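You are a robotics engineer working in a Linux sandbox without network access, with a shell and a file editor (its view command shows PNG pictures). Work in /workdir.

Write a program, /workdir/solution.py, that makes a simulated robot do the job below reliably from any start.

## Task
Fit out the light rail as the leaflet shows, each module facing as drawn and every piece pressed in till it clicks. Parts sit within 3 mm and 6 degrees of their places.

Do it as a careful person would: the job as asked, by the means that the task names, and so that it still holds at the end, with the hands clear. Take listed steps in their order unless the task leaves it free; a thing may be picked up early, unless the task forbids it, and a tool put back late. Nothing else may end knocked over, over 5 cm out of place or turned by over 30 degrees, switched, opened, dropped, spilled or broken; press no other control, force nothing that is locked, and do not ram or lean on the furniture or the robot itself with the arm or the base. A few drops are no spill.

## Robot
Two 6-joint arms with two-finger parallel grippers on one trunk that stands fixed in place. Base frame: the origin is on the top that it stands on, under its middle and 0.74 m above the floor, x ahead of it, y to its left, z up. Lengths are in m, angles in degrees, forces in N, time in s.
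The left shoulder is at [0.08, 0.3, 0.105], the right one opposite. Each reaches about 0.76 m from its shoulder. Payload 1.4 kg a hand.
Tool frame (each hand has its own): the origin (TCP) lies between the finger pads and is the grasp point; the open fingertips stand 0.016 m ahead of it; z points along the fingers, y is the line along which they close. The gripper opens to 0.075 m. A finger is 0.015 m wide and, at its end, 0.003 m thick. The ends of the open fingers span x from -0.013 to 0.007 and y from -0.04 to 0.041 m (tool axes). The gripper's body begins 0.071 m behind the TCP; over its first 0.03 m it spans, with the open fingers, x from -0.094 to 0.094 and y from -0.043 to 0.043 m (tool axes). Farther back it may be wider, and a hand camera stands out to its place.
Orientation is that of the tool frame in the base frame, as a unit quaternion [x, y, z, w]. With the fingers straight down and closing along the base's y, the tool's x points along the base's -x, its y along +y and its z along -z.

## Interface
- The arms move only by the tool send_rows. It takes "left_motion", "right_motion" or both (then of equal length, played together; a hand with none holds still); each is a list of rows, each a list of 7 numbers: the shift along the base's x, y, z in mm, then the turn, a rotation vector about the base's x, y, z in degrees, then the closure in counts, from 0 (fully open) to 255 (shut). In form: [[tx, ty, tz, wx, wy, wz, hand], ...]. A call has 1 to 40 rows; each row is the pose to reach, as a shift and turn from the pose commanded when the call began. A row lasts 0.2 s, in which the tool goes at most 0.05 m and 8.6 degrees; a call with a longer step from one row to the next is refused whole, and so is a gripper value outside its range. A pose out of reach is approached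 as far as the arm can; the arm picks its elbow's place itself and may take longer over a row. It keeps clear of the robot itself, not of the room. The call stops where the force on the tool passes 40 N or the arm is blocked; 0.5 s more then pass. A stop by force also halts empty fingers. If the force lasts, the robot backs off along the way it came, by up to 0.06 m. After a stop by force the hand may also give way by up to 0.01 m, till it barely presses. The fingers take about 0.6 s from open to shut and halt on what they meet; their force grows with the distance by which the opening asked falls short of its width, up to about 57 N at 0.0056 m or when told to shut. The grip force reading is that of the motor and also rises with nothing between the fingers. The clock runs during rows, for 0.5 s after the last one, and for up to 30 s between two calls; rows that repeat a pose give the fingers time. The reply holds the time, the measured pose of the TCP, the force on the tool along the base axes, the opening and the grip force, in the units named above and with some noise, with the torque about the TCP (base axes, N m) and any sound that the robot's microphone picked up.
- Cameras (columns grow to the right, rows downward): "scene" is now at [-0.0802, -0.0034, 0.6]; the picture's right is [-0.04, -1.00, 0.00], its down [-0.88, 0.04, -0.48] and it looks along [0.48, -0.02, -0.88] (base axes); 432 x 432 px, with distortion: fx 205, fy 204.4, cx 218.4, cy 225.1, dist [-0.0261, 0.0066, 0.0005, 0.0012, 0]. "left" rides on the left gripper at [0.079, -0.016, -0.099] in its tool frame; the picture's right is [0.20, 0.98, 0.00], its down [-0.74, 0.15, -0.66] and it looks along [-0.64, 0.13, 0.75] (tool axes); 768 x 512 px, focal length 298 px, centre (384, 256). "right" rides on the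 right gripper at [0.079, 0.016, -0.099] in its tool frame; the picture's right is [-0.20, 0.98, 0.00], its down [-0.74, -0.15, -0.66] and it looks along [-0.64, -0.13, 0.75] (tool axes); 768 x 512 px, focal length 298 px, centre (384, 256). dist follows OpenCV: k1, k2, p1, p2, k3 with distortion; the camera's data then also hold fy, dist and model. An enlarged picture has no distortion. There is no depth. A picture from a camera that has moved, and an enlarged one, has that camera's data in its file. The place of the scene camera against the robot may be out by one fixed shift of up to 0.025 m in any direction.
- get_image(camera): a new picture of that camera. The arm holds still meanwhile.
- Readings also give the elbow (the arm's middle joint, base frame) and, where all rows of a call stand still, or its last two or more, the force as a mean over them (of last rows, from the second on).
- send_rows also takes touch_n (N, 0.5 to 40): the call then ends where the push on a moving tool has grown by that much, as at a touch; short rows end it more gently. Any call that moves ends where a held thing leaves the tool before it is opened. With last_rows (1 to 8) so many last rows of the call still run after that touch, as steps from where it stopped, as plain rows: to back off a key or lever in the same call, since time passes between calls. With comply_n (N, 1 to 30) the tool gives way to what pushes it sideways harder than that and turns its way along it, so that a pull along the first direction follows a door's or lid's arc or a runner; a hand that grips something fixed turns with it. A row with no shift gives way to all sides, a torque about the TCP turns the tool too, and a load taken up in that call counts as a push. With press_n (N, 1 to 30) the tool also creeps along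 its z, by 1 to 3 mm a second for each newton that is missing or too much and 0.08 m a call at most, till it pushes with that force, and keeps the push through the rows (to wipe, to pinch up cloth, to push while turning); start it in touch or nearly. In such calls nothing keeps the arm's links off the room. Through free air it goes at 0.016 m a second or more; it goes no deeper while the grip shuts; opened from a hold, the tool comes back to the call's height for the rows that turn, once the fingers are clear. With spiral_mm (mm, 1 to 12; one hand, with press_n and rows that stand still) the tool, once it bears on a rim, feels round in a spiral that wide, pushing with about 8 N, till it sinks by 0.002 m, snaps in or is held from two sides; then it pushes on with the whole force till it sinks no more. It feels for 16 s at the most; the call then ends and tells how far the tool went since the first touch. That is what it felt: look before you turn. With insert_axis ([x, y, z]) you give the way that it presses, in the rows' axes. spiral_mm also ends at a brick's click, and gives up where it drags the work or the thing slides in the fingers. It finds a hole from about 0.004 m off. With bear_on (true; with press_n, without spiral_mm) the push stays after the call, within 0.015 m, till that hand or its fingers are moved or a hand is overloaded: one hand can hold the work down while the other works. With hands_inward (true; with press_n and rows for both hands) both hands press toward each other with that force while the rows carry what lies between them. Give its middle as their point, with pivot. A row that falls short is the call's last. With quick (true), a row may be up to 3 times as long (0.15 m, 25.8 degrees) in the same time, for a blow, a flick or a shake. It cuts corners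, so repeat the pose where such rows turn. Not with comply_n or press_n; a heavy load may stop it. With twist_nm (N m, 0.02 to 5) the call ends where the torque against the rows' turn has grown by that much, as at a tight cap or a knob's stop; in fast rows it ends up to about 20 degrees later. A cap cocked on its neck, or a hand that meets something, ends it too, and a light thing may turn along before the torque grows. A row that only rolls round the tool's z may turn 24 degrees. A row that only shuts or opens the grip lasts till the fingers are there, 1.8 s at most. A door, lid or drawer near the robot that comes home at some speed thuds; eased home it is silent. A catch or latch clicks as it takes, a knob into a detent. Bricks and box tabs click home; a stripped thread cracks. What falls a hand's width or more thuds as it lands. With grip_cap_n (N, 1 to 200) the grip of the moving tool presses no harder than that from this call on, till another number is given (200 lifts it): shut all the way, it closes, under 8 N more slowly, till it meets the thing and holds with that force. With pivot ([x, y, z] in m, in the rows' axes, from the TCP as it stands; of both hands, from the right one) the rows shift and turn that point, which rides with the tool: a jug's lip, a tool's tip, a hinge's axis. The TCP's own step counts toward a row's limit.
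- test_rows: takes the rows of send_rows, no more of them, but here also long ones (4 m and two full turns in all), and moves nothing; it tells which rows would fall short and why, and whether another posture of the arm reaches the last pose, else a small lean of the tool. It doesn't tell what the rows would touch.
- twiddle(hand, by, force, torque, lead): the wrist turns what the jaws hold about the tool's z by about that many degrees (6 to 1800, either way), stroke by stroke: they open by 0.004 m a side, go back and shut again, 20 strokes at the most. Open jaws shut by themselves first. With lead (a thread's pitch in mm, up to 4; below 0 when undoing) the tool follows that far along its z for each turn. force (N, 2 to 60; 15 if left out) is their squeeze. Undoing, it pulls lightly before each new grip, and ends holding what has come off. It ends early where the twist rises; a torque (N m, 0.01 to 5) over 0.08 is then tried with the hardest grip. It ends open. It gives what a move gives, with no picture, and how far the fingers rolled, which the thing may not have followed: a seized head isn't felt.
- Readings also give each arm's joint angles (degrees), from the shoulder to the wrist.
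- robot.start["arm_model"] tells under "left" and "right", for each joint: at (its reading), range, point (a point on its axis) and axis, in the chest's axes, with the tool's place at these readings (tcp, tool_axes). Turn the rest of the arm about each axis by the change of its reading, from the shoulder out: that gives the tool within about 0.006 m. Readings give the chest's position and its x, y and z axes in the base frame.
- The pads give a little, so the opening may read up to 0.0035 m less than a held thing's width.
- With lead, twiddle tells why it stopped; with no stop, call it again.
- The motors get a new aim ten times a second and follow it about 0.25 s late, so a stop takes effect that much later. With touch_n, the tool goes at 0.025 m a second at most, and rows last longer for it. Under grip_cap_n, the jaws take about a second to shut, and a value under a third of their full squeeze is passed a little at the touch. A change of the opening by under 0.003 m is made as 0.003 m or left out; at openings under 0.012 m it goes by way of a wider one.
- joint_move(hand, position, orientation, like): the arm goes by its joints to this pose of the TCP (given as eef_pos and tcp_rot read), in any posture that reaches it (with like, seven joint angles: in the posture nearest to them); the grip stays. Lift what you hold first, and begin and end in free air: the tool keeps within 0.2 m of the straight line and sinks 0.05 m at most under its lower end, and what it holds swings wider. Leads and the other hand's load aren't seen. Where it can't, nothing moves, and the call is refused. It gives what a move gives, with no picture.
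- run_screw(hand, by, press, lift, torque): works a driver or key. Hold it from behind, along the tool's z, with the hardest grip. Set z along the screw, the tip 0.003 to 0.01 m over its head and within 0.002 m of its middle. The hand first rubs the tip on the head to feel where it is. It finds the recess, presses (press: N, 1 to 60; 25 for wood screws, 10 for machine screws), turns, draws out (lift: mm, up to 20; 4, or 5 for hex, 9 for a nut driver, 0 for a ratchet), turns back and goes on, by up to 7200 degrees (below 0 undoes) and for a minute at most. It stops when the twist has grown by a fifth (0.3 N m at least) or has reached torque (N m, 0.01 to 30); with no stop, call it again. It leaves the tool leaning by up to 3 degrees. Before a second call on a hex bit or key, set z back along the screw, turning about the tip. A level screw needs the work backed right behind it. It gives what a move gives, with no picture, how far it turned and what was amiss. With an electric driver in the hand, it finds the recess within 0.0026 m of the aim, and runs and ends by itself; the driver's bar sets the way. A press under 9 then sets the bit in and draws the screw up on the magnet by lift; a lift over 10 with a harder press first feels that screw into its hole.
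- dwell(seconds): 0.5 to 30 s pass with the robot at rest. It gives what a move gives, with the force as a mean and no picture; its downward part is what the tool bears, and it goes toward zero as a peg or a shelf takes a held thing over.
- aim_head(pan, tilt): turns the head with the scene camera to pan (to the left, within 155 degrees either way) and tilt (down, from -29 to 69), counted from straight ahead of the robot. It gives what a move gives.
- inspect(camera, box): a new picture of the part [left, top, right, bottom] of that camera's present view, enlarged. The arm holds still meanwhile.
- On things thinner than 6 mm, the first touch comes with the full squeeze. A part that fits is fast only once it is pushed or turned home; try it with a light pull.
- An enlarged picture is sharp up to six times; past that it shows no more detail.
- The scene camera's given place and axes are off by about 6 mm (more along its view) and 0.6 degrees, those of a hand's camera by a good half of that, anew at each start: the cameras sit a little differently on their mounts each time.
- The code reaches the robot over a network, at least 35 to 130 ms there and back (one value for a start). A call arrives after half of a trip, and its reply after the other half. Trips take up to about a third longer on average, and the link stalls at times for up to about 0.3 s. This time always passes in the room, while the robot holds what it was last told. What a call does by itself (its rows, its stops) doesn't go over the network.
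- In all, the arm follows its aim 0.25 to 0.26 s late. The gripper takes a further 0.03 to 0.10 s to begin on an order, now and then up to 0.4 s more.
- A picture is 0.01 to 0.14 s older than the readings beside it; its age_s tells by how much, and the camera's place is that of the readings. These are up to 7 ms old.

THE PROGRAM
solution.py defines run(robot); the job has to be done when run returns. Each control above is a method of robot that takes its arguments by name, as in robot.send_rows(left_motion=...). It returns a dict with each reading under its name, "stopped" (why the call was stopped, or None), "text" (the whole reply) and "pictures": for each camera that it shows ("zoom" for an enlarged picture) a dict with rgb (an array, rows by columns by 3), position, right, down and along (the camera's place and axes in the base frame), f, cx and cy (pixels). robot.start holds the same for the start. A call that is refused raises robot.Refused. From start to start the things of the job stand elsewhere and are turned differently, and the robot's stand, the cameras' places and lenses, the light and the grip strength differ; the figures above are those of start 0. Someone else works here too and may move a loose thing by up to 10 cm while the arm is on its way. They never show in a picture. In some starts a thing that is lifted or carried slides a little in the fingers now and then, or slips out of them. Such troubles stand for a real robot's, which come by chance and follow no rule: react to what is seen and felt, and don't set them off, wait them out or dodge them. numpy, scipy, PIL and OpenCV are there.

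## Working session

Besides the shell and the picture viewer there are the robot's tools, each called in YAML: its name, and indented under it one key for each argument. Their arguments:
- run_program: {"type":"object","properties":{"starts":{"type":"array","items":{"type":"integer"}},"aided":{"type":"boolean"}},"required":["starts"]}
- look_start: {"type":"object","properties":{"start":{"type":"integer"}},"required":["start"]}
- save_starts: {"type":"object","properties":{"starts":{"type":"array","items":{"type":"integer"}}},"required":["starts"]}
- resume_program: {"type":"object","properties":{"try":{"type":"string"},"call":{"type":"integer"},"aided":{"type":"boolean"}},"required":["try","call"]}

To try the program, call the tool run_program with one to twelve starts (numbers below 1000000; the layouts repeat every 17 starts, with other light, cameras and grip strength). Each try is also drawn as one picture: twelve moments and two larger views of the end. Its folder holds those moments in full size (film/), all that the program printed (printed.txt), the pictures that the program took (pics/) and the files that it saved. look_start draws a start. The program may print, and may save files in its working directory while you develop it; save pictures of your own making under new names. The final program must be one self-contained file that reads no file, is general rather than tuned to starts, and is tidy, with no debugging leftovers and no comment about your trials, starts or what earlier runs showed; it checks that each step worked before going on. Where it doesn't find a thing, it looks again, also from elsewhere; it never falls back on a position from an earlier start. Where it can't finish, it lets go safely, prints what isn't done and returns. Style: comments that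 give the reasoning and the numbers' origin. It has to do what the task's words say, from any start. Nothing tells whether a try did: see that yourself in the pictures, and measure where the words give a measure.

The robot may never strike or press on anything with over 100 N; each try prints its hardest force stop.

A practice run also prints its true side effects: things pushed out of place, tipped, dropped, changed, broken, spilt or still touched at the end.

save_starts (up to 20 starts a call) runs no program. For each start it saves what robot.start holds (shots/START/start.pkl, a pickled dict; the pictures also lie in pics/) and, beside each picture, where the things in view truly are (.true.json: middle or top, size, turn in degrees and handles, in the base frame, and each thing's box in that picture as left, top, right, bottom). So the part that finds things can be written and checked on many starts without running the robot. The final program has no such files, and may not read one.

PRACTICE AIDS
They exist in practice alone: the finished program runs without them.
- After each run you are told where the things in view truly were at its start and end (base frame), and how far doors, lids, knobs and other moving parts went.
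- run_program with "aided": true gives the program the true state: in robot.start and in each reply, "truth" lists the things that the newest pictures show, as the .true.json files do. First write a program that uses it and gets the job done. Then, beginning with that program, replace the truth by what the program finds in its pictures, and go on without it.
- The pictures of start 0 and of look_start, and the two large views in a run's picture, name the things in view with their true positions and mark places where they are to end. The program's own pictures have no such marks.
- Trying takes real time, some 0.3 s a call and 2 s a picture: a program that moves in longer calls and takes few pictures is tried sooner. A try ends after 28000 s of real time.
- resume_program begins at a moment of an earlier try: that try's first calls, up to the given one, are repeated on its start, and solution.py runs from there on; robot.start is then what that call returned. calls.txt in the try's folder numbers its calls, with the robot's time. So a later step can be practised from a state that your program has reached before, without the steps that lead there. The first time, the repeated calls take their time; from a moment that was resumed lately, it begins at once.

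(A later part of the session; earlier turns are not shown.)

```bash
cd /workdir && cat src/a_geom.py src/b_things.py src/c_vision.py
```

```text
import contextlib
import copy
import itertools

import cv2
import numpy as np
from scipy.linalg import block_diag
from scipy.spatial.transform import Rotation

# ------------------------------------------------------------------ poses
# A pose is a 4 x 4 matrix. Most helpers also take stacks of them.

X, Y, Z = np.eye(3)
CORNERS = np.array([(x, y, z) for x in (-1, 1) for y in (-1, 1) for z in (-1, 1)])


def turn(axis, degrees):
    """Rotation matrices about the axis with this index."""
    a = np.radians(degrees)
    R = np.zeros(np.shape(a) + (3, 3))
    i, j = (axis + 1) % 3, (axis + 2) % 3
    R[..., axis, axis] = 1
    R[..., i, i] = R[..., j, j] = np.cos(a)
    R[..., j, i] = np.sin(a)
    R[..., i, j] = -np.sin(a)
    return R


def pose(R=np.eye(3), t=(0, 0, 0)):
    T = np.zeros(np.broadcast_shapes(np.shape(R)[:-2], np.shape(t)[:-1]) + (4, 4))
    T[..., :3, :3], T[..., :3, 3], T[..., 3, 3] = R, t, 1
    return T


def shift(x=0.0, y=0.0, z=0.0):
    return pose(t=(x, y, z))


def flat(x, y, yaw):
    """A pose on the bench top."""
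    return pose(turn(2, yaw), np.stack(np.broadcast_arrays(x, y, 0.0), -1))


def inv(T):
    Rt = np.swapaxes(T[..., :3, :3], -1, -2)
    return pose(Rt, -(Rt @ T[..., :3, 3:])[..., 0])


def apply(T, P):
    """Points P carried by the pose T, or by each pose of a stack."""
    t = T[..., None, :3, 3] if T.ndim > 2 else T[:3, 3]
    return np.asarray(P) @ np.swapaxes(T[..., :3, :3], -1, -2) + t


def nudge(x):
    """The pose for six numbers: a shift (m) and a rotation vector (rad)."""
    x = np.asarray(x, float)
    return pose(Rotation.from_rotvec(x[..., 3:]).as_matrix(), x[..., :3])


def gap(A, B):
    """The six numbers that lead from pose A to pose B, in A's axes."""
    T = inv(A) @ B
    return np.concatenate([T[..., :3, 3], Rotation.from_matrix(T[..., :3, :3]).as_rotvec()], -1)


def spread(mm, degrees):
    """Standard deviations for such six numbers."""
    return np.r_[np.broadcast_to(mm, 3) / 1000, np.radians(np.broadcast_to(degrees, 3))]


def variance(mm, degrees):
    return np.diag(spread(mm, degrees) ** 2)


def heading(v):
    return np.degrees(np.arctan2(v[..., 1], v[..., 0]))


def norm(v):
    return np.linalg.norm(v, axis=-1)


def unit(v):
    return v / (norm(v)[..., None] + 1e-12)


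def ramp(x, zero, one):
    return np.clip((x - zero) / (one - zero), 0, 1)


def line(a, b, n):
    """The middles of n equal pieces of the line from a to b."""
    t = (np.arange(n)[:, None] + 0.5) / n
    return np.array(a) * (1 - t) + np.array(b) * t


# ------------------------------------------------------------------ the arm
# Lengths and limits are those of robot.start["arm_model"], written out so that the inverse has a
# closed form. Joints, the same for both arms: swing, shoulder, elbow, wrist pitch, wrist side, roll.

SIDE = {"left": 1, "right": -1}
SHOULDER = np.array([0.02, 0, 0.105])
UPPER_ARM = 0.264
FOREARM = np.array([0.245, 0, 0.06])
WRIST_LINK = 0.074
WRIST_TO_TCP = np.array([0.044, 0, 0.1663])
# A degree inside the stops. The elbow is straight at 14, near which the robot loses its way.
LOWEST = np.array([-147, -87, 21, -87, -87, -117.0])
HIGHEST = np.array([147, 117, 174, 87, 87, 117.0])
DOWN = np.diag([-1.0, 1, -1])
FEET = {side: shift(0.06, 0.3 * sign) for side, sign in SIDE.items()}       # under the swing axes


def arm_frames(foot, q):
    """Poses of the upper arm, the forearm, the wrist link, the wrist and the tool."""
    q = np.asarray(q, float)
    upper = foot @ pose(turn(2, q[..., 0])) @ pose(turn(1, q[..., 1]), SHOULDER)
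    fore = upper @ pose(turn(1, q[..., 2] - 90), UPPER_ARM * Z)
    link = fore @ pose(turn(1, q[..., 3] - 90), FOREARM)
    wrist = link @ pose(turn(0, q[..., 4]), -WRIST_LINK * Z)
    tool = wrist @ pose(turn(2, q[..., 5]) @ DOWN) @ pose(t=WRIST_TO_TCP)
    return upper, fore, link, wrist, tool


def forward(foot, q):
    return arm_frames(foot, q)[-1]


def inverse(foot, T, least_elbow=None):
    """Joint angles, elbow up, for tool poses; not a number where a pose is too far. Given a least
    angle for the elbow, the arm instead points there and falls short."""
    T = inv(foot) @ T
    w = T[..., :3, 3] - T[..., :3, :3] @ WRIST_TO_TCP
    swing = heading(w)
    R = turn(2, -swing) @ T[..., :3, :3]
    aside = np.degrees(np.arcsin(np.clip(R[..., 1, 2], -1, 1)))
    pitch = np.degrees(np.arctan2(-R[..., 0, 2], -R[..., 2, 2]))
    roll = heading((turn(0, -aside) @ turn(1, -pitch) @ R @ DOWN)[..., 0])
    out = norm(w[..., :2]) - SHOULDER[0] + WRIST_LINK * np.sin(np.radians(pitch))
    up = w[..., 2] - SHOULDER[2] + WRIST_LINK * np.cos(np.radians(pitch))
    a, b = UPPER_ARM, norm(FOREARM)
    cosine = (out ** 2 + up ** 2 - a * a - b * b) / (2 * a * b)
    bend, straight = np.arccos(np.clip(cosine, -1, 1)), np.arctan2(FOREARM[2], FOREARM[0])
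    if least_elbow is None:
        bend = np.where(cosine < 1, bend, np.nan)
    else:
        bend = np.maximum(bend, np.radians(least_elbow) - straight)
    shoulder = np.degrees(np.arctan2(out, up) - np.arctan2(b * np.sin(bend), a + b * np.cos(bend)))
    elbow = np.degrees(bend + straight)
    return np.stack([swing, shoulder, elbow, pitch + 180 - shoulder - elbow, aside, roll], -1)
# ------------------------------------------------------------------ the things
# Sizes are measured in close-up pictures, with a module's 58 x 40 mm as the scale.
# A part's frame is at the middle of its body: x along the rail, toward a module's button or the
# feed's lamps, and z up as it sits in the rail. The rail's frame is on the bench under its middle,
# x from the feed's end to the other end; the yellow arrow is then on the wall at -y.

MODULE = np.array([0.029, 0.020, 0.013])          # half sizes
CAP = np.array([0.011, 0.020, 0.0155])
ROUNDING = 0.0018
BUTTON_X, BUTTON_HEIGHT = 0.0145, 0.005
PITCH = 0.062                                     # 58 mm, 1 mm of play and a divider of 3 mm
DIVIDERS = np.r_[-0.212, PITCH * np.arange(-3, 4), 0.212]
RAIL_END, WALL_IN, WALL_OUT = 0.2135, 0.0205, 0.0232
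FLOOR, COPPER_TOP, DIVIDER_TOP, WALL_TOP = 0.007, 0.0074, 0.0126, 0.016
SCREWS = [np.array([x, y, 0.006]) for x in (-0.124, 0.124) for y in (-0.033, 0.033)]
LABEL = np.array([[-0.181, -WALL_OUT, 0.002], [-0.153, -WALL_OUT, 0.0125]])
# The leaflet's frame is under the middle of its stand; the board faces -y and leans back.
BOARD_FOOT, BOARD_TOP, BOARD_HALF = np.array([0, -0.0965, 0]), np.array([0, 0.045, 0.265]), 0.21

# What the leaflet shows, in the order of its steps: name, colour, slot counted from the arrow's
# end. The feed's socket and every display are toward that end; the caps' ribs are up.
BUILD = [("feed module", "grey", 1), ("green module", "green", 2), ("red module", "red", 3),
         ("white module", "white", 4), ("yellow module", "yellow", 5),
         ("purple module", "purple", 6), ("first end cap", "dark", 0),
         ("second end cap", "dark", 7)]


class Edges:
    """Points on the edges that a thing shows: where, the way along the edge, the way out of the
    colour that it bounds, how deep that colour is, and whether the edge is part of the outline."""

    def __init__(self):
        self.rows = []

    def add(self, points, along, out, colour, depth, outline=False, weight=1.0):
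        self.rows += [(p, along, out, colour, depth, outline, weight) for p in points]

    def box(self, half, eye, colour):
        """The outline of a rounded box: the rays from the eye graze the rounding of some edges."""
        core = half - ROUNDING
        for k, along in enumerate(np.eye(3)):
            across = np.eye(3)[[k - 1, k - 2]]
            for signs in ((1, 1), (1, -1), (-1, 1), (-1, -1)):
                middle = core * (signs @ across)
                out = unit(np.cross(along, middle - eye))
                out *= np.sign(out @ middle)
                if np.all(across @ out * signs >= 0):
                    ends = middle + np.outer([-1, 1], along) * (core[k] - 0.001)
                    self.add(line(*ends, round(core[k] / 0.0015)) + ROUNDING * out,
                             along, out, colour, 0.003, outline=True)

    def rectangle(self, x0, x1, y, z, eye, outward, colour, depth):
        """Seen from under 30 degrees, its far end runs into the outline."""
        for x, s in ((x0, -1), (x1, 1)):
            if s * eye[0] > 1.7 * (z - eye[2]):
                self.add(line((x, 0.001 - y, z), (x, y - 0.001, z), 8), Y, X * s * outward, colour, depth)
            self.add(line((x0 + 0.001, s * y, z), (x1 - 0.001, s * y, z), 9), X, Y * s * outward,
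                     colour, depth)

    def arc(self, centre, radius, towards, half_angle, outward, colour, depth, n=14):
        for out in turn(2, towards + np.linspace(-half_angle, half_angle, n))[:, :, 0]:
            self.add([centre + radius * out], np.array([-out[1], out[0], 0]), out * outward,
                     colour, depth)

    def include(self, other, T, weight):
        R = T[:3, :3]
        self.rows += [(R @ p + T[:3, 3], R @ along, R @ out, colour, depth, False, w * weight)
                      for p, along, out, colour, depth, _, w in other.rows]

    def table(self):
        names = ("at", "along", "out", "colour", "depth", "outline", "weight")
        return {name: np.array(column) for name, column in zip(names, zip(*self.rows))}


class Part:
    def __init__(self, name, colour, slot):
        self.name, self.colour, self.slot = name, colour, slot
        self.is_cap = colour == "dark"
        self.half = CAP if self.is_cap else MODULE
        self.spot = None          # where it lies on the bench, while it does and is found
        self.last_seen = 0.3 * X  # where to begin a search for it
        self.sought = False       # whether there has been a search since it was last seen
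        self.top_known = False    # whether the face that belongs up has been told from its opposite
        self.failures = []        # side and tool pose of each try to take, lay or seat it that has failed
        self.in_rail = None       # pose in the rail's frame, once it is there

    def seat(self):
        return shift(DIVIDERS[self.slot:self.slot + 2].mean(), 0, FLOOR + self.half[2])

    def edges(self, eye):
        e, top = Edges(), self.half[2]
        # A cap shines when seen at a slant. Only near the white rail need it be told by its darkness.
        loose = self.in_rail is None and not isinstance(self.spot, Hold)
        e.box(self.half, eye, "drab" if self.is_cap and loose else self.colour)
        if self.is_cap or eye[2] - top < 0.2 * norm(eye):
            return e
        if self.colour == "grey":
            e.rectangle(-0.025, 0.025, 0.015, top, eye, -1, "light", 0.002)       # the dark label
            e.rectangle(-0.021, -0.0028, 0.0085, top, eye, 1, "white", 0.001)     # the socket's frame
        else:
            face = "light" if self.colour == "red" else self.colour               # the digits are red too
            e.rectangle(-0.0254, -0.0015, 0.009, top, eye, -1, face, 0.002)       # the display
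            near = heading(eye - BUTTON_X * X)
            e.arc(np.array([BUTTON_X, 0, top]), 0.0117, near, 80, -1, face, 0.0012)
            if self.colour != "white":
                e.arc(np.array([BUTTON_X, 0, top + BUTTON_HEIGHT]), 0.01, near + 180, 95, 1,
                      "white", 0.003)
        return e

    def screens(self, T):
        """Boxes with which a thing hides some of its own edges: here, one inside the round button."""
        return [(T, half * [0.85, 0.85, 1]) for T, half in self.boxes(T)[1:]]

    def boxes(self, T):
        """The space that it fills, as pairs of a pose and half sizes."""
        if self.colour in ("dark", "grey"):
            return [(T, self.half)]
        button = T @ shift(BUTTON_X, 0, self.half[2] + BUTTON_HEIGHT / 2)
        return [(T, self.half), (button, np.array([0.0105, 0.0105, BUTTON_HEIGHT / 2]))]

    def balls(self, T):
        """Its corners, edges and faces as balls."""
        grid = np.mgrid[-1:2, -1:2, -1:2].reshape(3, -1).T
        return balls(apply(T, (self.half - 0.004) * grid), 0.005)

    def lowest(self, R):
        """How far it reaches below its middle when turned by R."""
        return np.abs(R[..., 2, :]) @ (self.half - ROUNDING) + ROUNDING

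    def faces(self):
        """The ways in which it can lie, as far as its shape tells them apart; the usual one first."""
        return [ON_END[0], UPRIGHT, ON_SIDE[0]] if self.is_cap else [UPRIGHT, *ON_SIDE, *ON_END, OVERTURNED]

    def resting(self, face, x, y, yaw):
        """Poses on the bench; face turns the part so that the wanted side is up."""
        return flat(x, y, yaw) @ pose(face, self.lowest(face) * Z)

    def laid_flat(self, T):
        """The resting pose that is nearest to this one."""
        face = max((UPRIGHT, *ON_END, *ON_SIDE, OVERTURNED), key=lambda face: face[2] @ T[2, :3])
        R = T[:3, :3] @ face.T
        return self.resting(face, *T[:2, 3], heading(R[:, 0] + np.cross(R[:, 1], Z)))


UPRIGHT = np.eye(3)
ON_END = [turn(1, -90), turn(1, 90)]
ON_SIDE = [turn(0, 90), turn(0, -90)]
OVERTURNED = turn(0, 180)


class Rail:
    name, colour = "rail", None

    def __init__(self, parts):
        self.parts, self.spot = parts, None

    def fitted(self):
        return [p for p in self.parts if p.in_rail is not None]

    def edges(self, eye):
        e, taken = Edges(), [p.slot for p in self.fitted()]
        for slot in range(8):
            if slot in taken:
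                continue
            a, b = DIVIDERS[slot:slot + 2]
            # The floor mirrors a divider, so its foot is a less sure edge than its top.
            for x, s in ((a + 0.0015, 1), (b - 0.0015, -1)):
                z, weight = (COPPER_TOP, 0.6) if s * (eye[0] - x) > 0 else (DIVIDER_TOP, 1.0)
                e.add(line((x, -0.017, z), (x, 0.017, z), 12), Y, X * s, "shade", 0.0015,
                      weight=weight)
            if 0 < slot < 7:
                for y, s in ((-0.009, -1), (-0.004, 1), (0.004, -1), (0.009, 1)):
                    e.add(line((a + 0.007, y, COPPER_TOP), (b - 0.007, y, COPPER_TOP), 6), X, Y * s,
                          "copper", 0.002)
        for s in (-1, 1):
            e.add(line((-0.21, s * WALL_OUT, WALL_TOP), (0.21, s * WALL_OUT, WALL_TOP), 60), X,
                  Y * s, "white", 0.0012, outline=True)
            for y in (-0.0218, 0.0218):
                e.add([(s * RAIL_END, y, WALL_TOP)], Y, X * s, "white", 0.003, outline=True)
        for screw in SCREWS:
            e.arc(screw, 0.0034, 0, 162, 1, "white", 0.0017, n=10)
        for p in self.fitted():
            e.include(p.edges(apply(inv(p.in_rail), eye)), p.in_rail, 0.5)
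        return e

    def screens(self, T):
        half = np.array([RAIL_END, (WALL_OUT - WALL_IN) / 2, WALL_TOP / 2])
        walls = [(T @ shift(0, s * (WALL_IN + half[1]), half[2]), half) for s in (-1, 1)]
        return walls + [(T @ p.in_rail, p.half - 0.0008) for p in self.fitted()]

    def boxes(self, T):
        body = (T @ shift(z=WALL_TOP / 2), np.array([RAIL_END, WALL_OUT, WALL_TOP / 2]))
< truncated lines 344-444 >
...balls([(0, 0, 0.012)], 0.058), balls([(0, 0, 0.07)], 0.045),
                         balls(line((0, 0, 0.09), (-0.16, 0, 0.56), 16), 0.026)])
FOOT_BALLS = balls(line((0, 0, 0), (0.015, 0, 0.13), 3), 0.052)
FOOT_PLATE = np.array([0.04, 0.102, 0.008])
FOOT_GUARD = np.array([0.033, 0.11, 0.064])       # the robot itself keeps its hand out of this box
# ------------------------------------------------------------------ seeing
# Colours are told by ratios, which brightness and a mild colour cast leave alone. Each map goes
# from 0 to 1. Upright faces mirror the blue bench, so the neutral colours allow some blue; glare
# pales the others, so they go by hue.

def blueness(r, b):
    return (b - r) / (b + r + 20)


COLOURS = {
    "bench": lambda r, g, b: (ramp(blueness(r, b), 0.25, 0.42) * ramp(g / (r + 5), 1.0, 1.3)
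                              * ramp(b / (g + 5), 0.95, 1.15)),
    "copper": lambda r, g, b: (ramp(blueness(r, b), -0.18, -0.35) * ramp(g / (r + 5), 0.3, 0.42)
                               * ramp(g / (r + 5), 0.87, 0.77)),
    "white": lambda r, g, b: (ramp(np.minimum(r, b), 60, 140) * ramp(g / (r + 5), 0.75, 0.85)
                              * ramp(blueness(r, b), 0.35, 0.2)),
    "warm": lambda r, g, b: ramp(blueness(r, b), 0.05, -0.15),
    "dark": lambda r, g, b: ramp(np.maximum(r, g), 115, 80) * ramp(abs(blueness(r, b)), 0.42, 0.25),
    "shade": lambda r, g, b: ramp(np.maximum(r, g), 190, 60) * ramp(abs(blueness(r, b)), 0.42, 0.25),
    "drab": lambda r, g, b: ramp(np.maximum(r, g), 200, 160) * ramp(abs(blueness(r, b)), 0.42, 0.25),
    "grey": lambda r, g, b: ramp(abs(blueness(r, b)), 0.35, 0.2) * ramp(g, 30, 60) * ramp(g, 225, 185),
    "red": lambda r, g, b: (ramp((r - np.maximum(g, b)) / (r + 30), 0.14, 0.28)
                            * ramp((g - b) / (abs(r - b) + 5), 0.34, 0.26)),
    "green": lambda r, g, b: ramp((g - np.maximum(r, b)) / (g + 30), 0.045, 0.15),
    "yellow": lambda r, g, b: ramp(blueness(r, b), -0.2, -0.38) * ramp(g / (r + 5), 0.62, 0.72),
    "purple": lambda r, g, b: (ramp((r - g) / (r + 30), 0.0, 0.1)
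                               * ramp((b - g) / (b + 30), 0.04, 0.17)),
    "pale": lambda r, g, b: np.minimum(r, b) / 200,
    "light": lambda r, g, b: np.minimum(np.maximum(r, g) / 150, 1),
}


def sample(image, uv, outside=np.nan):
    """The image at the pixels uv. OpenCV wants them as a table with short rows."""
    n = uv.size // 2
    table = np.zeros((n // 256 + 1, 256, 2), np.float32)
    table.reshape(-1, 2)[:n] = uv.reshape(-1, 2)
    out = cv2.remap(image, table, None, cv2.INTER_LINEAR, borderMode=cv2.BORDER_CONSTANT,
                    borderValue=(outside,) * 3)
    return out.reshape(-1, *image.shape[2:])[:n].reshape(uv.shape[:-1] + image.shape[2:])


class Picture:
    """An undistorted picture, the pose T of its camera, where the robot hides the view and where
    the rail is."""

    def __init__(self, data):
        rgb = data["rgb"].astype(np.float32)
        # Exposures differ by a quarter either way, so the bench's blue is brought to its usual 150.
        few = rgb[::6, ::6]
        blues = np.r_[few[COLOURS["bench"](*cv2.split(few)) > 0.8][:, 2], [150] * 200]
        self.rgb = rgb * np.float32(np.clip(150 / np.percentile(blues, 60), 0.8, 1.25))
        self.f, self.centre = data["f"], np.array([data["cx"], data["cy"]]) - 0.5
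        axes = Rotation.from_matrix(np.c_[data["right"], data["down"], data["along"]])
        self.T = pose(axes.as_matrix(), data["position"])
        self.hidden, self.rail = np.zeros((2, *self.rgb.shape[:2]), np.float32)
        self.maps = {}

    @property
    def eye(self):
        return self.T[:3, 3]

    def pixels(self, P):
        C = (P - self.eye) @ self.T[:3, :3]
        return np.clip(self.centre + self.f * C[..., :2] / np.maximum(C[..., 2:], 1e-3), -9e3, 9e3)

    def hide_hull(self, P, margin):
        hull = cv2.convexHull(self.pixels(P).astype(np.int32))
        cv2.fillConvexPoly(self.hidden, hull, 1)
        cv2.polylines(self.hidden, [hull], True, 1, max(1, round(2 * margin * self.f)))

    def fill_box(self, mask, T, half):
        """Marks the pixels of a box, or of as much of it as lies in front of the camera."""
        P = apply(T, half * np.mgrid[-1:1:5j, -1:1:5j, -1:1:5j].reshape(3, -1).T)
        P = P[unit(P - self.eye) @ self.T[:3, 2] > 0.15]
        if len(P):
            cv2.fillConvexPoly(mask, cv2.convexHull(self.pixels(P).astype(np.int32)), 1)

    def hide_balls(self, some, margin):
        for ball in some:
            way = ball[:3] - self.eye
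            if unit(way) @ self.T[:3, 2] > 0.45:
                a = unit(np.cross(way, self.T[:3, 0]))
                rim = turn(2, np.arange(0, 360, 30))[:, :2, 0] @ [a, np.cross(unit(way), a)]
                self.hide_hull(ball[:3] + rim * (ball[3] + margin), 0)

    def hide_hand(self, tool, opening):
        for s in (-1, 1):
            rings = [[(x, s * (opening / 2 + y), z) for x in (low, high) for y in (0, thick)]
                     for z, low, high, thick in FINGER]
            for a, b in zip(rings, rings[1:]):
                self.hide_hull(apply(tool, a + b), 0.01)
        self.hide_hull(apply(tool, PALM), 0.015)

    def map(self, colour, blur=0):
        """How much each pixel is of this colour; not a number where the robot hides it."""
        if (colour, blur) not in self.maps:
            m = COLOURS[colour](*cv2.split(cv2.GaussianBlur(self.rgb, (0, 0), 0.7)))
            m = cv2.GaussianBlur(m, (0, 0), blur) if blur else m
            self.maps[colour, blur] = np.where(self.hidden > 0, np.nan, m).astype(np.float32)
        return self.maps[colour, blur]

    def read(self, colour, P, blur=0):
        return sample(self.map(colour, blur), self.pixels(P))


def behind(P, eye, boxes):
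    """Which of the points P some box hides from the eye. A box doesn't hide its own surface."""
    hit = np.zeros(len(P), bool)
    for T, half in boxes:
        start, way = apply(inv(T), eye), (P - eye) @ T[:3, :3] + 1e-12
        a, b = (-half - start) / way, (half - start) / way
        enter, leave = np.minimum(a, b).max(1), np.maximum(a, b).min(1)
        hit |= ((leave - enter) * norm(way) > 0.0015) & (enter < 1 - 0.002 / norm(way)) & (leave > 0)
    return hit


def visible_edges(thing, T, picture, blockers):
    edges = thing.edges(apply(inv(T), picture.eye)).table()
    P = apply(T, edges["at"])
    keep = ~behind(P, picture.eye, blockers + thing.screens(T))
    if thing.colour in ("white", "grey"):           # such an outline is lost against the white rail
        keep &= ~edges["outline"] | (sample(picture.rail, picture.pixels(P), 0) == 0)
    return {name: column[keep] for name, column in edges.items()}


def likeness(picture, edges, poses, blur=0, on_bench=True):
    """For each pose, the sum over the edges of how well their two sides match, and how many of the
    edges are in view. A loose thing's outline should have the bench outside it."""
    total, count = np.zeros(len(poses)), np.zeros(len(poses))
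    for colour in set(edges["colour"]):
        for outline in (False, True):
            k = (edges["colour"] == colour) & (edges["outline"] == outline)
            if k.any():
                at, out, depth = edges["at"][k], edges["out"][k], edges["depth"][k, None]
                inner = picture.read(colour, apply(poses, at - out * depth), blur)
                beyond = apply(poses, at + out * np.maximum(depth, 0.0025 * outline))
                if outline and on_bench:
                    match = inner * picture.read("bench", beyond, blur)
                else:
                    match = inner - picture.read(colour, beyond, blur)
                total += np.nansum(match, 1)
                count += np.isfinite(match).sum(1)
    return total, count


def evolve(score, T, cover, basin):
    """The best pose near T, given its covariance. A match shows only within its basin, so poses are
    first strewn densely enough to hit it, and the best of them bred. Then a cloud narrows in."""
    draw, firmness = np.random.default_rng(0), np.linalg.inv(cover)

    def ranked(x, progress):
        return x[np.argsort((x @ firmness * x).sum(1) - score(T @ nudge(x), progress))]

    def cloud(cover, n):
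        return draw.normal(size=(n, 6)) @ np.linalg.cholesky(cover).T

    mean, narrow = np.zeros(6), np.linalg.inv(firmness + np.linalg.inv(basin))
    cells = np.sqrt(np.linalg.det(cover) / np.linalg.det(narrow))
    if cells > 8:
        x = cloud(cover, int(np.clip(30 * cells, 400, 8000)))
        for width in (0.8, 0.6, 0.4):
            x = np.repeat(ranked(x, 0)[:40], 12, 0) + width * cloud(narrow, 480)
        mean = ranked(x, 0)[0]
    for progress in (0, 0.2, 0.4, 0.6, 0.8):
        best = ranked(np.vstack([mean, mean + cloud(narrow, 200)]), progress)[:20]
        mean, narrow = best.mean(0), 1.2 * np.cov(best.T) + 0.1 * narrow
    return T @ nudge(mean)


def search(picture, thing, T, cover, blockers, frame=None, on_bench=True):
    """Coarse fit by colours. The covariance is that of the given frame, else of T."""
    frame = T if frame is None else frame
    edges, rest = visible_edges(thing, T, picture, blockers), inv(frame) @ T
    if not len(edges["at"]):
        return T
    size = np.median(norm(apply(rest, edges["at"])))
    widest = min(cover[:3, :3].max() ** 0.5 / 2, 0.002) * picture.f / norm(frame[:3, 3] - picture.eye)

    def score(frames, progress):
        blur = round(widest * (1 - progress) ** 2)
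        return np.concatenate([likeness(picture, edges, some @ rest, blur, on_bench)[0]
                               for some in np.array_split(frames, 1 + len(frames) // 1000)])

    return evolve(score, frame, cover, variance(3, np.degrees(0.003 / size))) @ rest


def find_edges(picture, edges, T, reach):
    """Looks across each expected edge, up to reach pixels, for the sharpest step out of its colour.
    Gives the steps' pixels, the directions looked along, which were in view and which found."""
    P = apply(T, edges["at"])
    uv = picture.pixels(P)
    along, out = (picture.pixels(P + 1e-4 * edges[k] @ T[:3, :3].T) - uv for k in ("along", "out"))
    across = unit(along[:, ::-1] * [1, -1])
    across *= np.sign((across * out).sum(1))[:, None]
    offsets = np.arange(-reach - 2, reach + 2.1, 0.5)
    strip = uv[:, None] + across[:, None] * offsets[:, None]
    colour = np.zeros(strip.shape[:2])
    for name in set(edges["colour"]):
        k = edges["colour"] == name
        colour[k] = sample(picture.map(name), strip[k])
    rgb = sample(picture.rgb, strip, 0)
    step = norm(rgb[:, :-4] - rgb[:, 4:])
    before, here, after = step[:, 1:-3], step[:, 2:-2], step[:, 3:-1]
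    leaves = np.clip(np.nan_to_num(colour[:, :-8] - colour[:, 8:]), 0, 0.6)
    gain = here * leaves * (here >= before) * (here >= after)
    k = np.arange(len(P)), gain.argmax(1)
    peak = 0.25 * (before[k] - after[k]) / (before[k] - 2 * here[k] + after[k] - 1e-6)
    in_view = np.isfinite(colour).all(1) & ((P - picture.eye) @ picture.T[:3, 2] > 0.03)
    found = in_view & (gain[k] > 2.5)
    # No edge can show where a thing has its own colour behind it, as a cap has in the rail's floor.
    in_view &= found | ~((colour.min(1) > 0.5) & edges["outline"] & (sample(picture.rail, uv, 0) > 0))
    return uv + across * (offsets[k[1] + 4] + peak * found)[:, None], across, in_view, found


class Fit:
    """A thing's pose T, fitted to its edges in some pictures, starting from a pose with this
    covariance in the given frame. share is the part of the edges in view that agree with the result,
    count their number, and cover the covariance that remains."""

    def __init__(self, pictures, thing, T, cover, blockers, frame=None, reaches=(6, 4, 2.5, 1.5)):
        frame = T if frame is None else frame
        rest, x = inv(frame) @ T, np.zeros(6)
        for reach in reaches:
            now = frame @ nudge(x) @ rest
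            views = []
            for picture in pictures:
                # An enlarged picture is searched over more of its pixels, though a smaller angle.
                wide = reach * np.sqrt(max(picture.f / pictures[0].f, 1))
                edges = visible_edges(thing, now, picture, blockers)
                uv, across, in_view, found = find_edges(picture, edges, now, wide)
                views.append((picture, apply(rest, edges["at"][found]), uv[found], across[found],
                              edges["weight"][found], wide, in_view.sum()))
            for _ in range(4):
                F = frame @ nudge(x)
                # The first pose holds the fit back only till the edges have been picked out.
                H = np.linalg.inv(cover) / (9 if reach == reaches[-1] else 1)
                g, self.count = -H @ x, 0
                for picture, at, uv, across, weight, wide, _ in views:
                    P = apply(F, at)
                    miss = ((uv - picture.pixels(P)) * across).sum(1)
                    C = apply(inv(picture.T), P)
                    pull = np.c_[across, -(across * C[:, :2]).sum(1) / C[:, 2]] * picture.f / C[:, 2:]
                    pull = pull @ picture.T[:3, :3].T @ F[:3, :3]
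                    J = np.c_[pull, np.cross(at, pull)]
                    w = weight ** 2 / (1 + (3 * miss / wide) ** 2)
                    H, g = H + J.T @ (J * w[:, None]), g + J.T @ (w * miss)
                    self.count += int((abs(miss) < 0.6 * wide).sum())
                x = x + np.linalg.solve(H, g)
        self.T = frame @ nudge(x) @ rest
        self.misses = sum(view[-1] for view in views) - self.count
        self.share = self.count / max(self.count + self.misses, 1)
        self.cover = np.linalg.inv(H)



def ribbed(picture, T, blockers):
    """Whether a cap at T has its ribs on the face that is its top there; None if that doesn't show.
    The three ribs are 5 mm apart, and their flanks show as thin lines when seen from the side."""
    P = apply(T, np.stack(np.broadcast_arrays(np.arange(-90, 91)[:, None] * 1e-4,
                                              np.linspace(-0.011, 0.011, 88), CAP[2]), -1))
    x, _, z = unit(apply(inv(T), picture.eye) - CAP * Z)
    probes = P[::30, ::29].reshape(-1, 3)
    if abs(x) < 0.2 or z < 0.35 or behind(probes, picture.eye, blockers).any() or np.isnan(picture.read("drab", probes)).any():
        return None
    strips = sample(picture.rgb, picture.pixels(P)).reshape(len(P), 4, -1).mean(-1)
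    lines = abs(cv2.GaussianBlur(strips, (1, 0), 0, sigmaY=1.5) - cv2.GaussianBlur(strips, (1, 0), 0, sigmaY=8))
    peaks = cv2.dilate(lines, np.ones((7, 1))).mean(1)
    faintest = np.min([peaks[k:k + 41] for k in (20, 70, 120)], 0).max()
    trace(1, "ribs", round(faintest, 2), round(np.median(lines), 2), round(x, 1), round(z, 1), round(norm(T[:3, 3] - picture.eye), 2))
    # Grain alone gives lines of up to 2.5 times the median; ribs give over 10 times.
    return faintest > 5 * np.median(lines)
```

```bash
cd /workdir && cat src/d_estimate.py src/e_arm.py src/f_head.py
```

```text
# ------------------------------------------------------------------ what is where
# The joint readings are off by degrees and the cameras by millimetres. One Kalman filter holds
# these errors together with the places of the things; every sighting of a thing that lies flat on
# the bench improves both.

class Estimate:
    def __init__(self):
        self.x, self.cover = np.zeros(0), np.zeros((0, 0))

    def add(self, sigma, guess=0):
        """Takes in new unknowns and gives their indices."""
        self.x = np.r_[self.x, guess + np.zeros(len(sigma))]
        self.cover = block_diag(self.cover, np.diag(np.square(sigma)))
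        return np.arange(len(self.x) - len(sigma), len(self.x))

    def loosen(self, index, sigma):
        """Allows that these unknowns have changed by so much."""
        self.cover = self.cover.copy()
        self.cover[index, index] += np.square(sigma)

    @staticmethod
    def slope(model, index, x):
        """The pose that the model gives for x, and how it changes with x."""
        T, J = model(x), np.zeros((6, len(x)))
        J[:, index] = gap(T, np.array([model(x + 1e-5 * e) for e in np.eye(len(x))[index]])).T / 1e-5
        return T, J

    def doubt(self, model, index):
        J = self.slope(model, index, self.x)[1]
        return J @ self.cover @ J.T

    def update(self, model, index, seen, cover):
        """Takes in a measured pose, unless it is over seven standard deviations off."""
        x = self.x
        for _ in range(3):
            T, J = self.slope(model, index, x)
            miss = gap(T, seen) + J @ (x - self.x)
            S = J @ self.cover @ J.T + cover
            gain = self.cover @ J.T @ np.linalg.inv(S)
            x = self.x + gain @ miss
        if miss @ np.linalg.solve(S, miss) > 7 ** 2:
            return False
        self.x, self.cover = x, self.cover - gain @ S @ gain.T
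        return True


class Spot:
    """Where a thing lies: a first pose, and unknown corrections to it along the base's axes.
    Height and tilt are unknown only for a thing that isn't flat on the bench."""

    def __init__(self, estimate, T, mm=50, degrees=15, level=True):
        self.estimate, self.first, self.level = estimate, T, level
        self.free = [0, 1, 5] if level else list(range(6))
        self.index = estimate.add(spread(mm, degrees)[self.free])

    def model(self, x):
        change = np.zeros(6)
        change[self.free] = x[self.index]
        return pose(nudge(change)[:3, :3] @ self.first[:3, :3], self.first[:3, 3] + change[:3])

    @property
    def T(self):
        return self.model(self.estimate.x)

    def shifts(self):
        """How much a loose thing may have been nudged, by degrees of surprise."""
        return [(self.index, spread(mm, degrees)[self.free]) for mm, degrees in ((0.1, 0.1), (6, 8))]


class Hold:
    """Where a part is in a hand. The flat pads centre and square it; between them it may lie
    anyhow, and slide."""

    def __init__(self, arm, in_tool):
        self.arm, self.estimate = arm, arm.estimate
        across = np.argmax(abs(in_tool[1, :3]))
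        way = in_tool[:3, across] * np.sign(in_tool[1, across])
        square = nudge(np.r_[0, 0, 0, np.cross(way, Y)])[:3, :3]
        self.middle, self.turned = in_tool[:3, 3] * [1, 0, 1], square @ in_tool[:3, :3]
        self.own = self.estimate.add(spread([1.2, 0.25, 1.2], [0.4, 1.5, 0.4]))
        self.index = np.r_[self.own, arm.errors]

    def in_tool(self, x=None):
        x = self.estimate.x if x is None else x
        return pose(t=self.middle) @ nudge(x[self.own]) @ pose(self.turned)

    def model(self, x):
        return self.arm.model()(x) @ self.in_tool(x)

    @property
    def T(self):
        return self.model(self.estimate.x)

    def shifts(self):
        return [(self.own, spread([mm, 0.02, mm], [0.1, degrees, 0.1]))
                for mm, degrees in ((0.15, 0.3), (3, 6), (7, 20))]


def sight(estimate, picture, thing, blockers, changes, frame=np.eye(4), guess=None, cover=None):
    """Fits a thing near where it is expected, and tells the filter. While the fit is poor, it allows
    for ever greater changes, given as unknowns and their spread. The frame, given in the thing's own,
    is about the middle of what is seen of it. Tells whether the thing was there."""
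    def model(x):
        return inv(picture.model(x)) @ thing.spot.model(x) @ frame

    picture.T, T = picture.model(estimate.x), thing.spot.T if guess is None else guess
    least = 12 if isinstance(thing.spot, Hold) else 18 if thing.colour == "dark" else 30       # edge points
    if likeness(picture, visible_edges(thing, T, picture, blockers), T[None])[1][0] < least:
        return False
    index = np.unique(np.r_[picture.index, thing.spot.index])
    best, needed = None, 0.6
    for change in changes:
        trial = copy.copy(estimate)
        trial.loosen(*change)
        doubt = 2 * trial.doubt(model, index) + variance(0.7, 0.3) if cover is None else cover
        # Edges alone find a thing that is within a few pixels; colours have to bring it that near.
        near = change is changes[0] and np.diag(doubt)[:3].max() < 0.0016 ** 2
        found = T if near else search(picture, thing, T, doubt, blockers, T @ frame, isinstance(thing.spot, Spot))
        fit = Fit([picture], thing, found, np.diag(np.diag(doubt)), blockers, found @ frame)
        if change is not changes[0] and thing.colour and isinstance(thing.spot, Spot):
            needed = max(needed, 0.8)           # some edges of a loose part would also fit elsewhere
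        if fit.share > needed and fit.count >= least and trial.update(
                model, index, inv(picture.T) @ fit.T @ frame, fit.cover + variance(0.1, 0.05)):
            best, needed = trial, fit.share + 0.05 + 3 / fit.count
        trace(2 if fit.share > 0.8 and best is trial else 1, "sight", thing.name, best is trial, round(fit.share, 2), fit.count, "moved", gap(thing.spot.T @ frame, fit.T @ frame), "sig", np.sqrt(np.diag(doubt)))
        if needed > 0.88:
            break
    if best:
        estimate.x, estimate.cover = best.x, best.cover
        picture.T = picture.model(estimate.x)
    return best is not None
# ------------------------------------------------------------------ driving an arm
# A joint is a spring with friction: it stays behind its command by a dead band, and beyond that
# presses in proportion to the distance. Both figures are measured from commands and readings.

PLAY = np.array([0.25, 0.65, 0.52, 0.40, 0.30, 0.40])      # degrees, half the dead band
STIFFNESS = np.array([80, 80, 80, 10, 10, 10])             # N m per radian
BACKLASH = np.array([0.08, 0.03, 0.03, 0.05, 0.08, 0.06])  # degrees, from one look to the next
PARKED = np.array([50.0, -8, 68, 80, 0, 0])                # the hand is then above the leaflet's top


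def lead(way):
    """How far commands have to be ahead for the joints to move this way."""
    return PLAY * np.clip(way / 0.03, -1, 1)


class Setback(Exception):
    """A step didn't go as planned."""


class Link:
    """The robot's controls, and the newest of its readings."""

    def __init__(self, robot):
        self.robot, self.readings, self.clicked = robot, dict(robot.start), False

    def call(self, control, **arguments):
        try:
            reply = getattr(self.robot, control)(**arguments)
        except self.robot.Refused as refusal:
            raise Setback(f"{control} was refused: {refusal}") from None
        self.readings.update(reply)
        self.clicked |= "snap" in reply["text"] or "click" in reply["text"]
        trace(1 if "heard" in reply["text"] else 9, [l for l in reply["text"].split("\n") if "heard" in l])
        return reply


class Arm:
    """Poses and joint angles here are the true ones as far as they are known. The robot's own
    readings and commands differ from them by the errors of the joints and of the foot."""

    def __init__(self, link, estimate, side):
        self.link, self.estimate, self.side = link, estimate, side
        self.lens = link.readings["pictures"][side]
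        self.mount = inv(self.read_pose) @ Picture(self.lens).T
        # The wrist's readings are the worst. The first guesses are the give of the arm under its
        # own weight, measured by sightings of the bench. A turn of the foot is the same as an
        # error of the swing. The figures for the camera's mount are the stated ones.
        self.joint_errors = estimate.add([0.8, 1.0, 1.2, 2.5, 2.5, 3.0], [0, 0.6, 0, 0.5, 0, 0])
        self.foot_errors = estimate.add(spread([5, 5, 2.5], [0.6, 0.6, 0.01]), spread([0, 0, -3], [-0.2, -0.9, 0]))
        self.mount_errors = estimate.add(spread([2, 2, 3.5], 0.3))
        self.errors = np.r_[self.joint_errors, self.foot_errors]
        self.aim, self.asked = self.read_pose, FULL_OPENING      # as last commanded
        self.last_looked, self.parked = self.q, PARKED * [SIDE[side], 1, 1, 1, 1, 1]

    def reading(self, name):
        return self.link.readings[f"{self.side}_{name}"]

    @property
    def read_pose(self):
        return pose(Rotation.from_quat(self.reading("tcp_rot")).as_matrix(), self.reading("eef_pos"))

    @property
    def opening(self):
        return self.reading("gripper_width")

    def angles(self, given):
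        """The joint angles for a tool pose as the robot gives or takes it."""
        return inverse(FEET[self.side], given, 0) + self.estimate.x[self.joint_errors]

    def given(self, q):
        """The reverse of that, within the robot's limits."""
        return forward(FEET[self.side], np.clip(q - self.estimate.x[self.joint_errors], LOWEST, HIGHEST))

    def solve(self, T):
        """The joint angles that bring the tool to these poses, or as near as the elbow allows."""
        return inverse(self.foot, T, LOWEST[2] + 1 + self.estimate.x[self.joint_errors[2]])

    def slack(self, q):
        """Degrees left to the nearest joint limit."""
        q = q - self.estimate.x[self.joint_errors]
        return np.nan_to_num(np.minimum(q - LOWEST, HIGHEST - q).min(-1), nan=-99)

    @property
    def q(self):
        return self.angles(self.read_pose)

    @property
    def sent(self):
        return self.angles(self.aim)

    @property
    def foot(self):
        return FEET[self.side] @ nudge(self.estimate.x[self.foot_errors])

    @property
    def tool(self):
        return forward(self.foot, self.q)

    def model(self):
        """The tool's pose at the present reading, as a function of the filter's unknowns."""
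        read = inverse(FEET[self.side], self.read_pose, 0)
        return lambda x: forward(FEET[self.side] @ nudge(x[self.foot_errors]), read + x[self.joint_errors])

    def balls(self, q, opening):
        frames = arm_frames(self.foot, q)
        shapes = [*LINK_BALLS, np.vstack(hand_balls(self.side, opening)), FOOT_BALLS]
        return np.vstack([placed(T, some) for T, some in zip([*frames[:3], frames[-1], self.foot], shapes)])

    def look(self, box=None):
        if box is None:
            data = self.link.call("get_image", camera=self.side)["pictures"][self.side]
        else:
            data = self.link.call("inspect", camera=self.side, box=box)["pictures"]["zoom"]
        # The joints' errors change: by the gears' backlash with any move, and by about 0.2 degrees
        # with the posture over a long one.
        travel = abs(self.q - self.last_looked).max()
        self.estimate.loosen(self.joint_errors, BACKLASH + 0.2 * np.sqrt(min(travel / 40, 1)))
        self.last_looked, tool = self.q, self.model()
        picture = Picture(data)
        picture.camera, picture.index = self, np.r_[self.errors, self.mount_errors]
        picture.model = lambda x: tool(x) @ self.mount @ nudge(x[self.mount_errors])
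        picture.T = picture.model(self.estimate.x)
        picture.hide_hand(self.tool, self.opening)
        return picture

    def sight_fingers(self):
        """Learns from the fingers in its picture how the camera sits. Tells whether they showed."""
        picture = Picture(self.link.call("get_image", camera=self.side)["pictures"][self.side])
        picture.T, fingers, cover = self.mount, Fingers(self.opening), variance(3, 0.3)
        fit = Fit([picture], fingers, search(picture, fingers, np.eye(4), cover, [], on_bench=False), cover, [])
        trace(1, "fingers", round(fit.share, 2), gap(np.eye(4), fit.T))
        return fit.share > 0.8 and self.estimate.update(
            lambda x: inv(self.mount @ nudge(x[self.mount_errors])), self.mount_errors,
            inv(self.mount) @ fit.T, fit.cover + variance(0.4, 0.1))

    def look_at(self, point, radius):
        """An enlarged picture round a point, from where the hand is."""
        seen = apply(inv(self.tool @ self.mount), point)
        size = np.array(self.lens["rgb"].shape[1::-1])
        half = size * np.clip(self.lens["f"] * radius / seen[2] / size[1], 1 / 12, 1 / 2)
        middle = np.clip(size / 2 + self.lens["f"] * seen[:2] / seen[2], half, size - half)
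        return self.look(np.r_[middle - half, middle + half].round().astype(int).tolist())

    def send(self, path):
        """Commands these joint angles, one row each, or more where a row couldn't go so far."""
        path = np.vstack([self.sent, path])
        moves = gap(self.given(path[:-1]), self.given(path[1:]))
        counts = 1 + np.maximum(norm(moves[:, :3]) / 0.045, np.degrees(norm(moves[:, 3:])) / 7.5).astype(int)
        poses = self.given(np.vstack([np.linspace(a, b, n + 1)[1:] for a, b, n in zip(path, path[1:], counts)]))
        closure = round(255 * (1 - self.asked / FULL_OPENING))
        while len(poses):
            turns = Rotation.from_matrix(poses[:40, :3, :3] @ self.aim[:3, :3].T).as_rotvec(degrees=True)
            n = np.argmax(np.r_[norm(turns) > 130, True])       # rotation vectors wrap at 180
            rows = [[*map(float, 1000 * (T[:3, 3] - self.aim[:3, 3])), *map(float, w), closure]
                    for T, w in zip(poses[:n], turns)]
            reply = self.link.call("send_rows", **{self.side + "_motion": rows})
            self.aim, poses = poses[n - 1], poses[n:]
            if reply["stopped"] or "out of reach" in reply["text"]:
                self.link.call("dwell", seconds=0.5)       # it comes to rest about where it is commanded
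                self.aim = self.read_pose
                raise Setback(f"the {self.side} arm stopped: {reply['stopped'] or 'out of reach'}")
        # With the elbow nearly straight, the joints creep on for longer than a call waits.
        for _ in range(3 if self.q[2] < 42 else 0):
            before = self.q
            self.link.call("dwell", seconds=0.5)
            if abs(self.q - before).max() < 0.5:
                break

    def learn(self, q):
        """Commands are relative, so a miss in free air (from sag, or from a stop that has shifted
        the command) is made up for by taking the last command to lie that way, too. Friction
        causes misses as well, so only a part is taken, of 5 mm and 0.8 degrees at the most."""
        miss = gap(forward(self.foot, q), self.tool)
        trace(2, "learn", miss, list((self.q - q).round(2)))
        excess = max(1, norm(miss[:3]) / 0.005, np.degrees(norm(miss[3:])) / 0.8)
        self.aim = self.aim @ nudge(0.6 * miss / excess)

    def travel(self, corners, mm=32, degrees=6):
        """Goes on straight lines in joint space through the corners, by so much a row."""
        fine = np.vstack([np.linspace(a, b, 40) for a, b in zip([self.q, *corners], corners)])
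        T = forward(self.foot, fine)
        moves = gap(T[:-1], T[1:])
        cost = np.max([norm(moves[:, :3]) * 1000 / mm, np.degrees(norm(moves[:, 3:])) / degrees,
                       abs(np.diff(fine, axis=0)).max(1) / (1.5 * degrees)], 0)
        way = np.r_[0, np.cumsum(cost + 1e-9)]
        # Half steps at both ends keep a held part from being jerked.
        marks = np.cumsum(np.r_[0.5, np.ones(int(way[-1])), 0.5])
        path = np.array([np.interp(marks * way[-1] / marks[-1], way, joint) for joint in fine.T]).T
        self.send([*path, path[-1] + 0.7 * lead(path[-1] - path[-2])])
        miss = gap(forward(self.foot, path[-1]), self.tool)
        if norm(miss[:3]) > 0.015:          # more than friction explains, so the command has shifted
            trace(1, "RESYNC", miss)
            self.aim = self.aim @ nudge(miss)

    def glide(self, T, mm=10, learn=True):
        """Goes straight to a tool pose, after taking up the joints' play."""
        move = gap(self.tool, T)
        n = 2 + int(max(norm(move[:3]) * 1000 / mm, np.degrees(norm(move[3:])) / 4))
        path = self.solve(self.tool @ nudge(np.linspace(0 * move, move, n)))
        self.send([*path, path[-1]] + lead(path[-1] - path[0]))
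        if learn:
            self.learn(path[-1])

    def withdraw(self, T):
        self.glide(T, mm=14, learn=False)

    def descent(self, T):
        """The ways that the joints turn as the tool goes down from this pose. The shoulder, whose
        play is a centimetre of height when the arm is stretched, always counts as sinking."""
        q, lower = self.solve(np.array([T, shift(z=-0.01) @ T]))
        return np.where((lower - q > -0.01) | (np.arange(6) == 1), 1.0, -1.0)

    def poise(self, T):
        """Comes to a tool pose close by with each joint's play taken up as for going down from it."""
        q, way = self.solve(T), self.descent(T)
        back, ahead = q + lead(-way) - 0.25 * way, q + lead(way)
        self.send([back, back, q, ahead, ahead])
        self.learn(q)

    def sink(self, T):
        """Goes on from there, down to a tool pose. Only the three pitch joints turn for that. The
        others' commands go back to the middle of their play, or they would creep on sideways."""
        pitching = np.array([0, 1, 1, 1, 0, 0])
        start = self.sent - lead(self.descent(self.tool)) * (1 - pitching)
        self.send(np.linspace(start, start + (self.solve(T) - self.q) * pitching, 8))

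    def push(self, point, force):
        """Pushes straight down with a point, given in the tool's frame, by so much more than now.
        Each joint is given its own share; under a lower pose the soft wrist would walk sideways."""
        heights = apply(forward(self.foot, [self.q, *(self.q + 0.01 * np.eye(6))]), [point])[:, 0, 2]
        torques = force * (heights[0] - heights[1:]) / np.radians(0.01)
        # Under load the links give, by about 0.01 degrees a newton, which the readings don't show.
        self.estimate.loosen(self.joint_errors, 0.02 * force)
        self.send(self.sent + np.outer([0.25, 0.5, 0.75, 1], np.degrees(torques / STIFFNESS)))

    def relax(self):
        """Brings the command back to where the arm is, so that it presses on nothing."""
        self.send(np.linspace(self.sent, self.q, 3 + int(abs(self.q - self.sent).max() / 2))[1:])

    def grip(self, width):
        """Sets the opening; zero is the full squeeze."""
        if width != self.asked:
            self.asked = width
            self.send([self.sent] * 2)
# ------------------------------------------------------------------ the head

PAN_AXIS = np.array([-0.16, 0, 0.6])


class Head:
    def __init__(self, link, estimate):
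        self.link, self.estimate = link, estimate
        self.lens = link.readings["pictures"]["scene"]
        # The stated errors: one shift of up to 25 mm, and the camera's seat on the head.
        self.shift_errors = estimate.add([0.012] * 3)
        self.mount_errors = estimate.add(spread([3, 3, 5], 0.4))

    def look(self, pan, elevation, half_angle):
        """An enlarged picture, centred so many degrees below the horizon."""
        tilt = min(elevation, 69)
        if norm(np.subtract(self.link.readings["head pan, tilt"], (pan, tilt))) > 0.5:
            self.link.call("aim_head", pan=float(pan), tilt=float(tilt))
        f, size = self.lens["f"], len(self.lens["rgb"])
        half = min(f * np.tan(np.radians(half_angle)), size / 2 - 12)
        row = min(self.lens["cy"] + f * np.tan(np.radians(elevation - tilt)), size - half)
        box = np.array([self.lens["cx"], row] * 2) + half * np.array([-1, -1, 1, 1])
        reply = self.link.call("inspect", camera="scene", box=box.astype(int).tolist())
        picture = Picture(reply["pictures"]["zoom"])
        given = picture.T
        picture.camera, picture.index = self, np.r_[self.shift_errors, self.mount_errors]
        picture.model = lambda x: shift(*x[self.shift_errors]) @ given @ nudge(x[self.mount_errors])
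        picture.T = picture.model(self.estimate.x)
        return picture

    def look_at(self, point, radius):
        way = point - PAN_AXIS
        out = norm(way[:2]) - 0.082          # the camera sits so far ahead of the pan axis
        return self.look(np.clip(heading(way), -150, 150), np.degrees(np.arctan2(-way[2], out)),
                         max(np.degrees(np.arctan2(radius, np.hypot(out, way[2]))), 9))

    def sweep(self):
        """Pictures that cover the bench as far as the arms reach."""
        return [self.look(*tile, 27) for tile in ((-75, 53), (-25, 53), (0, 88), (25, 53), (75, 53))]
```

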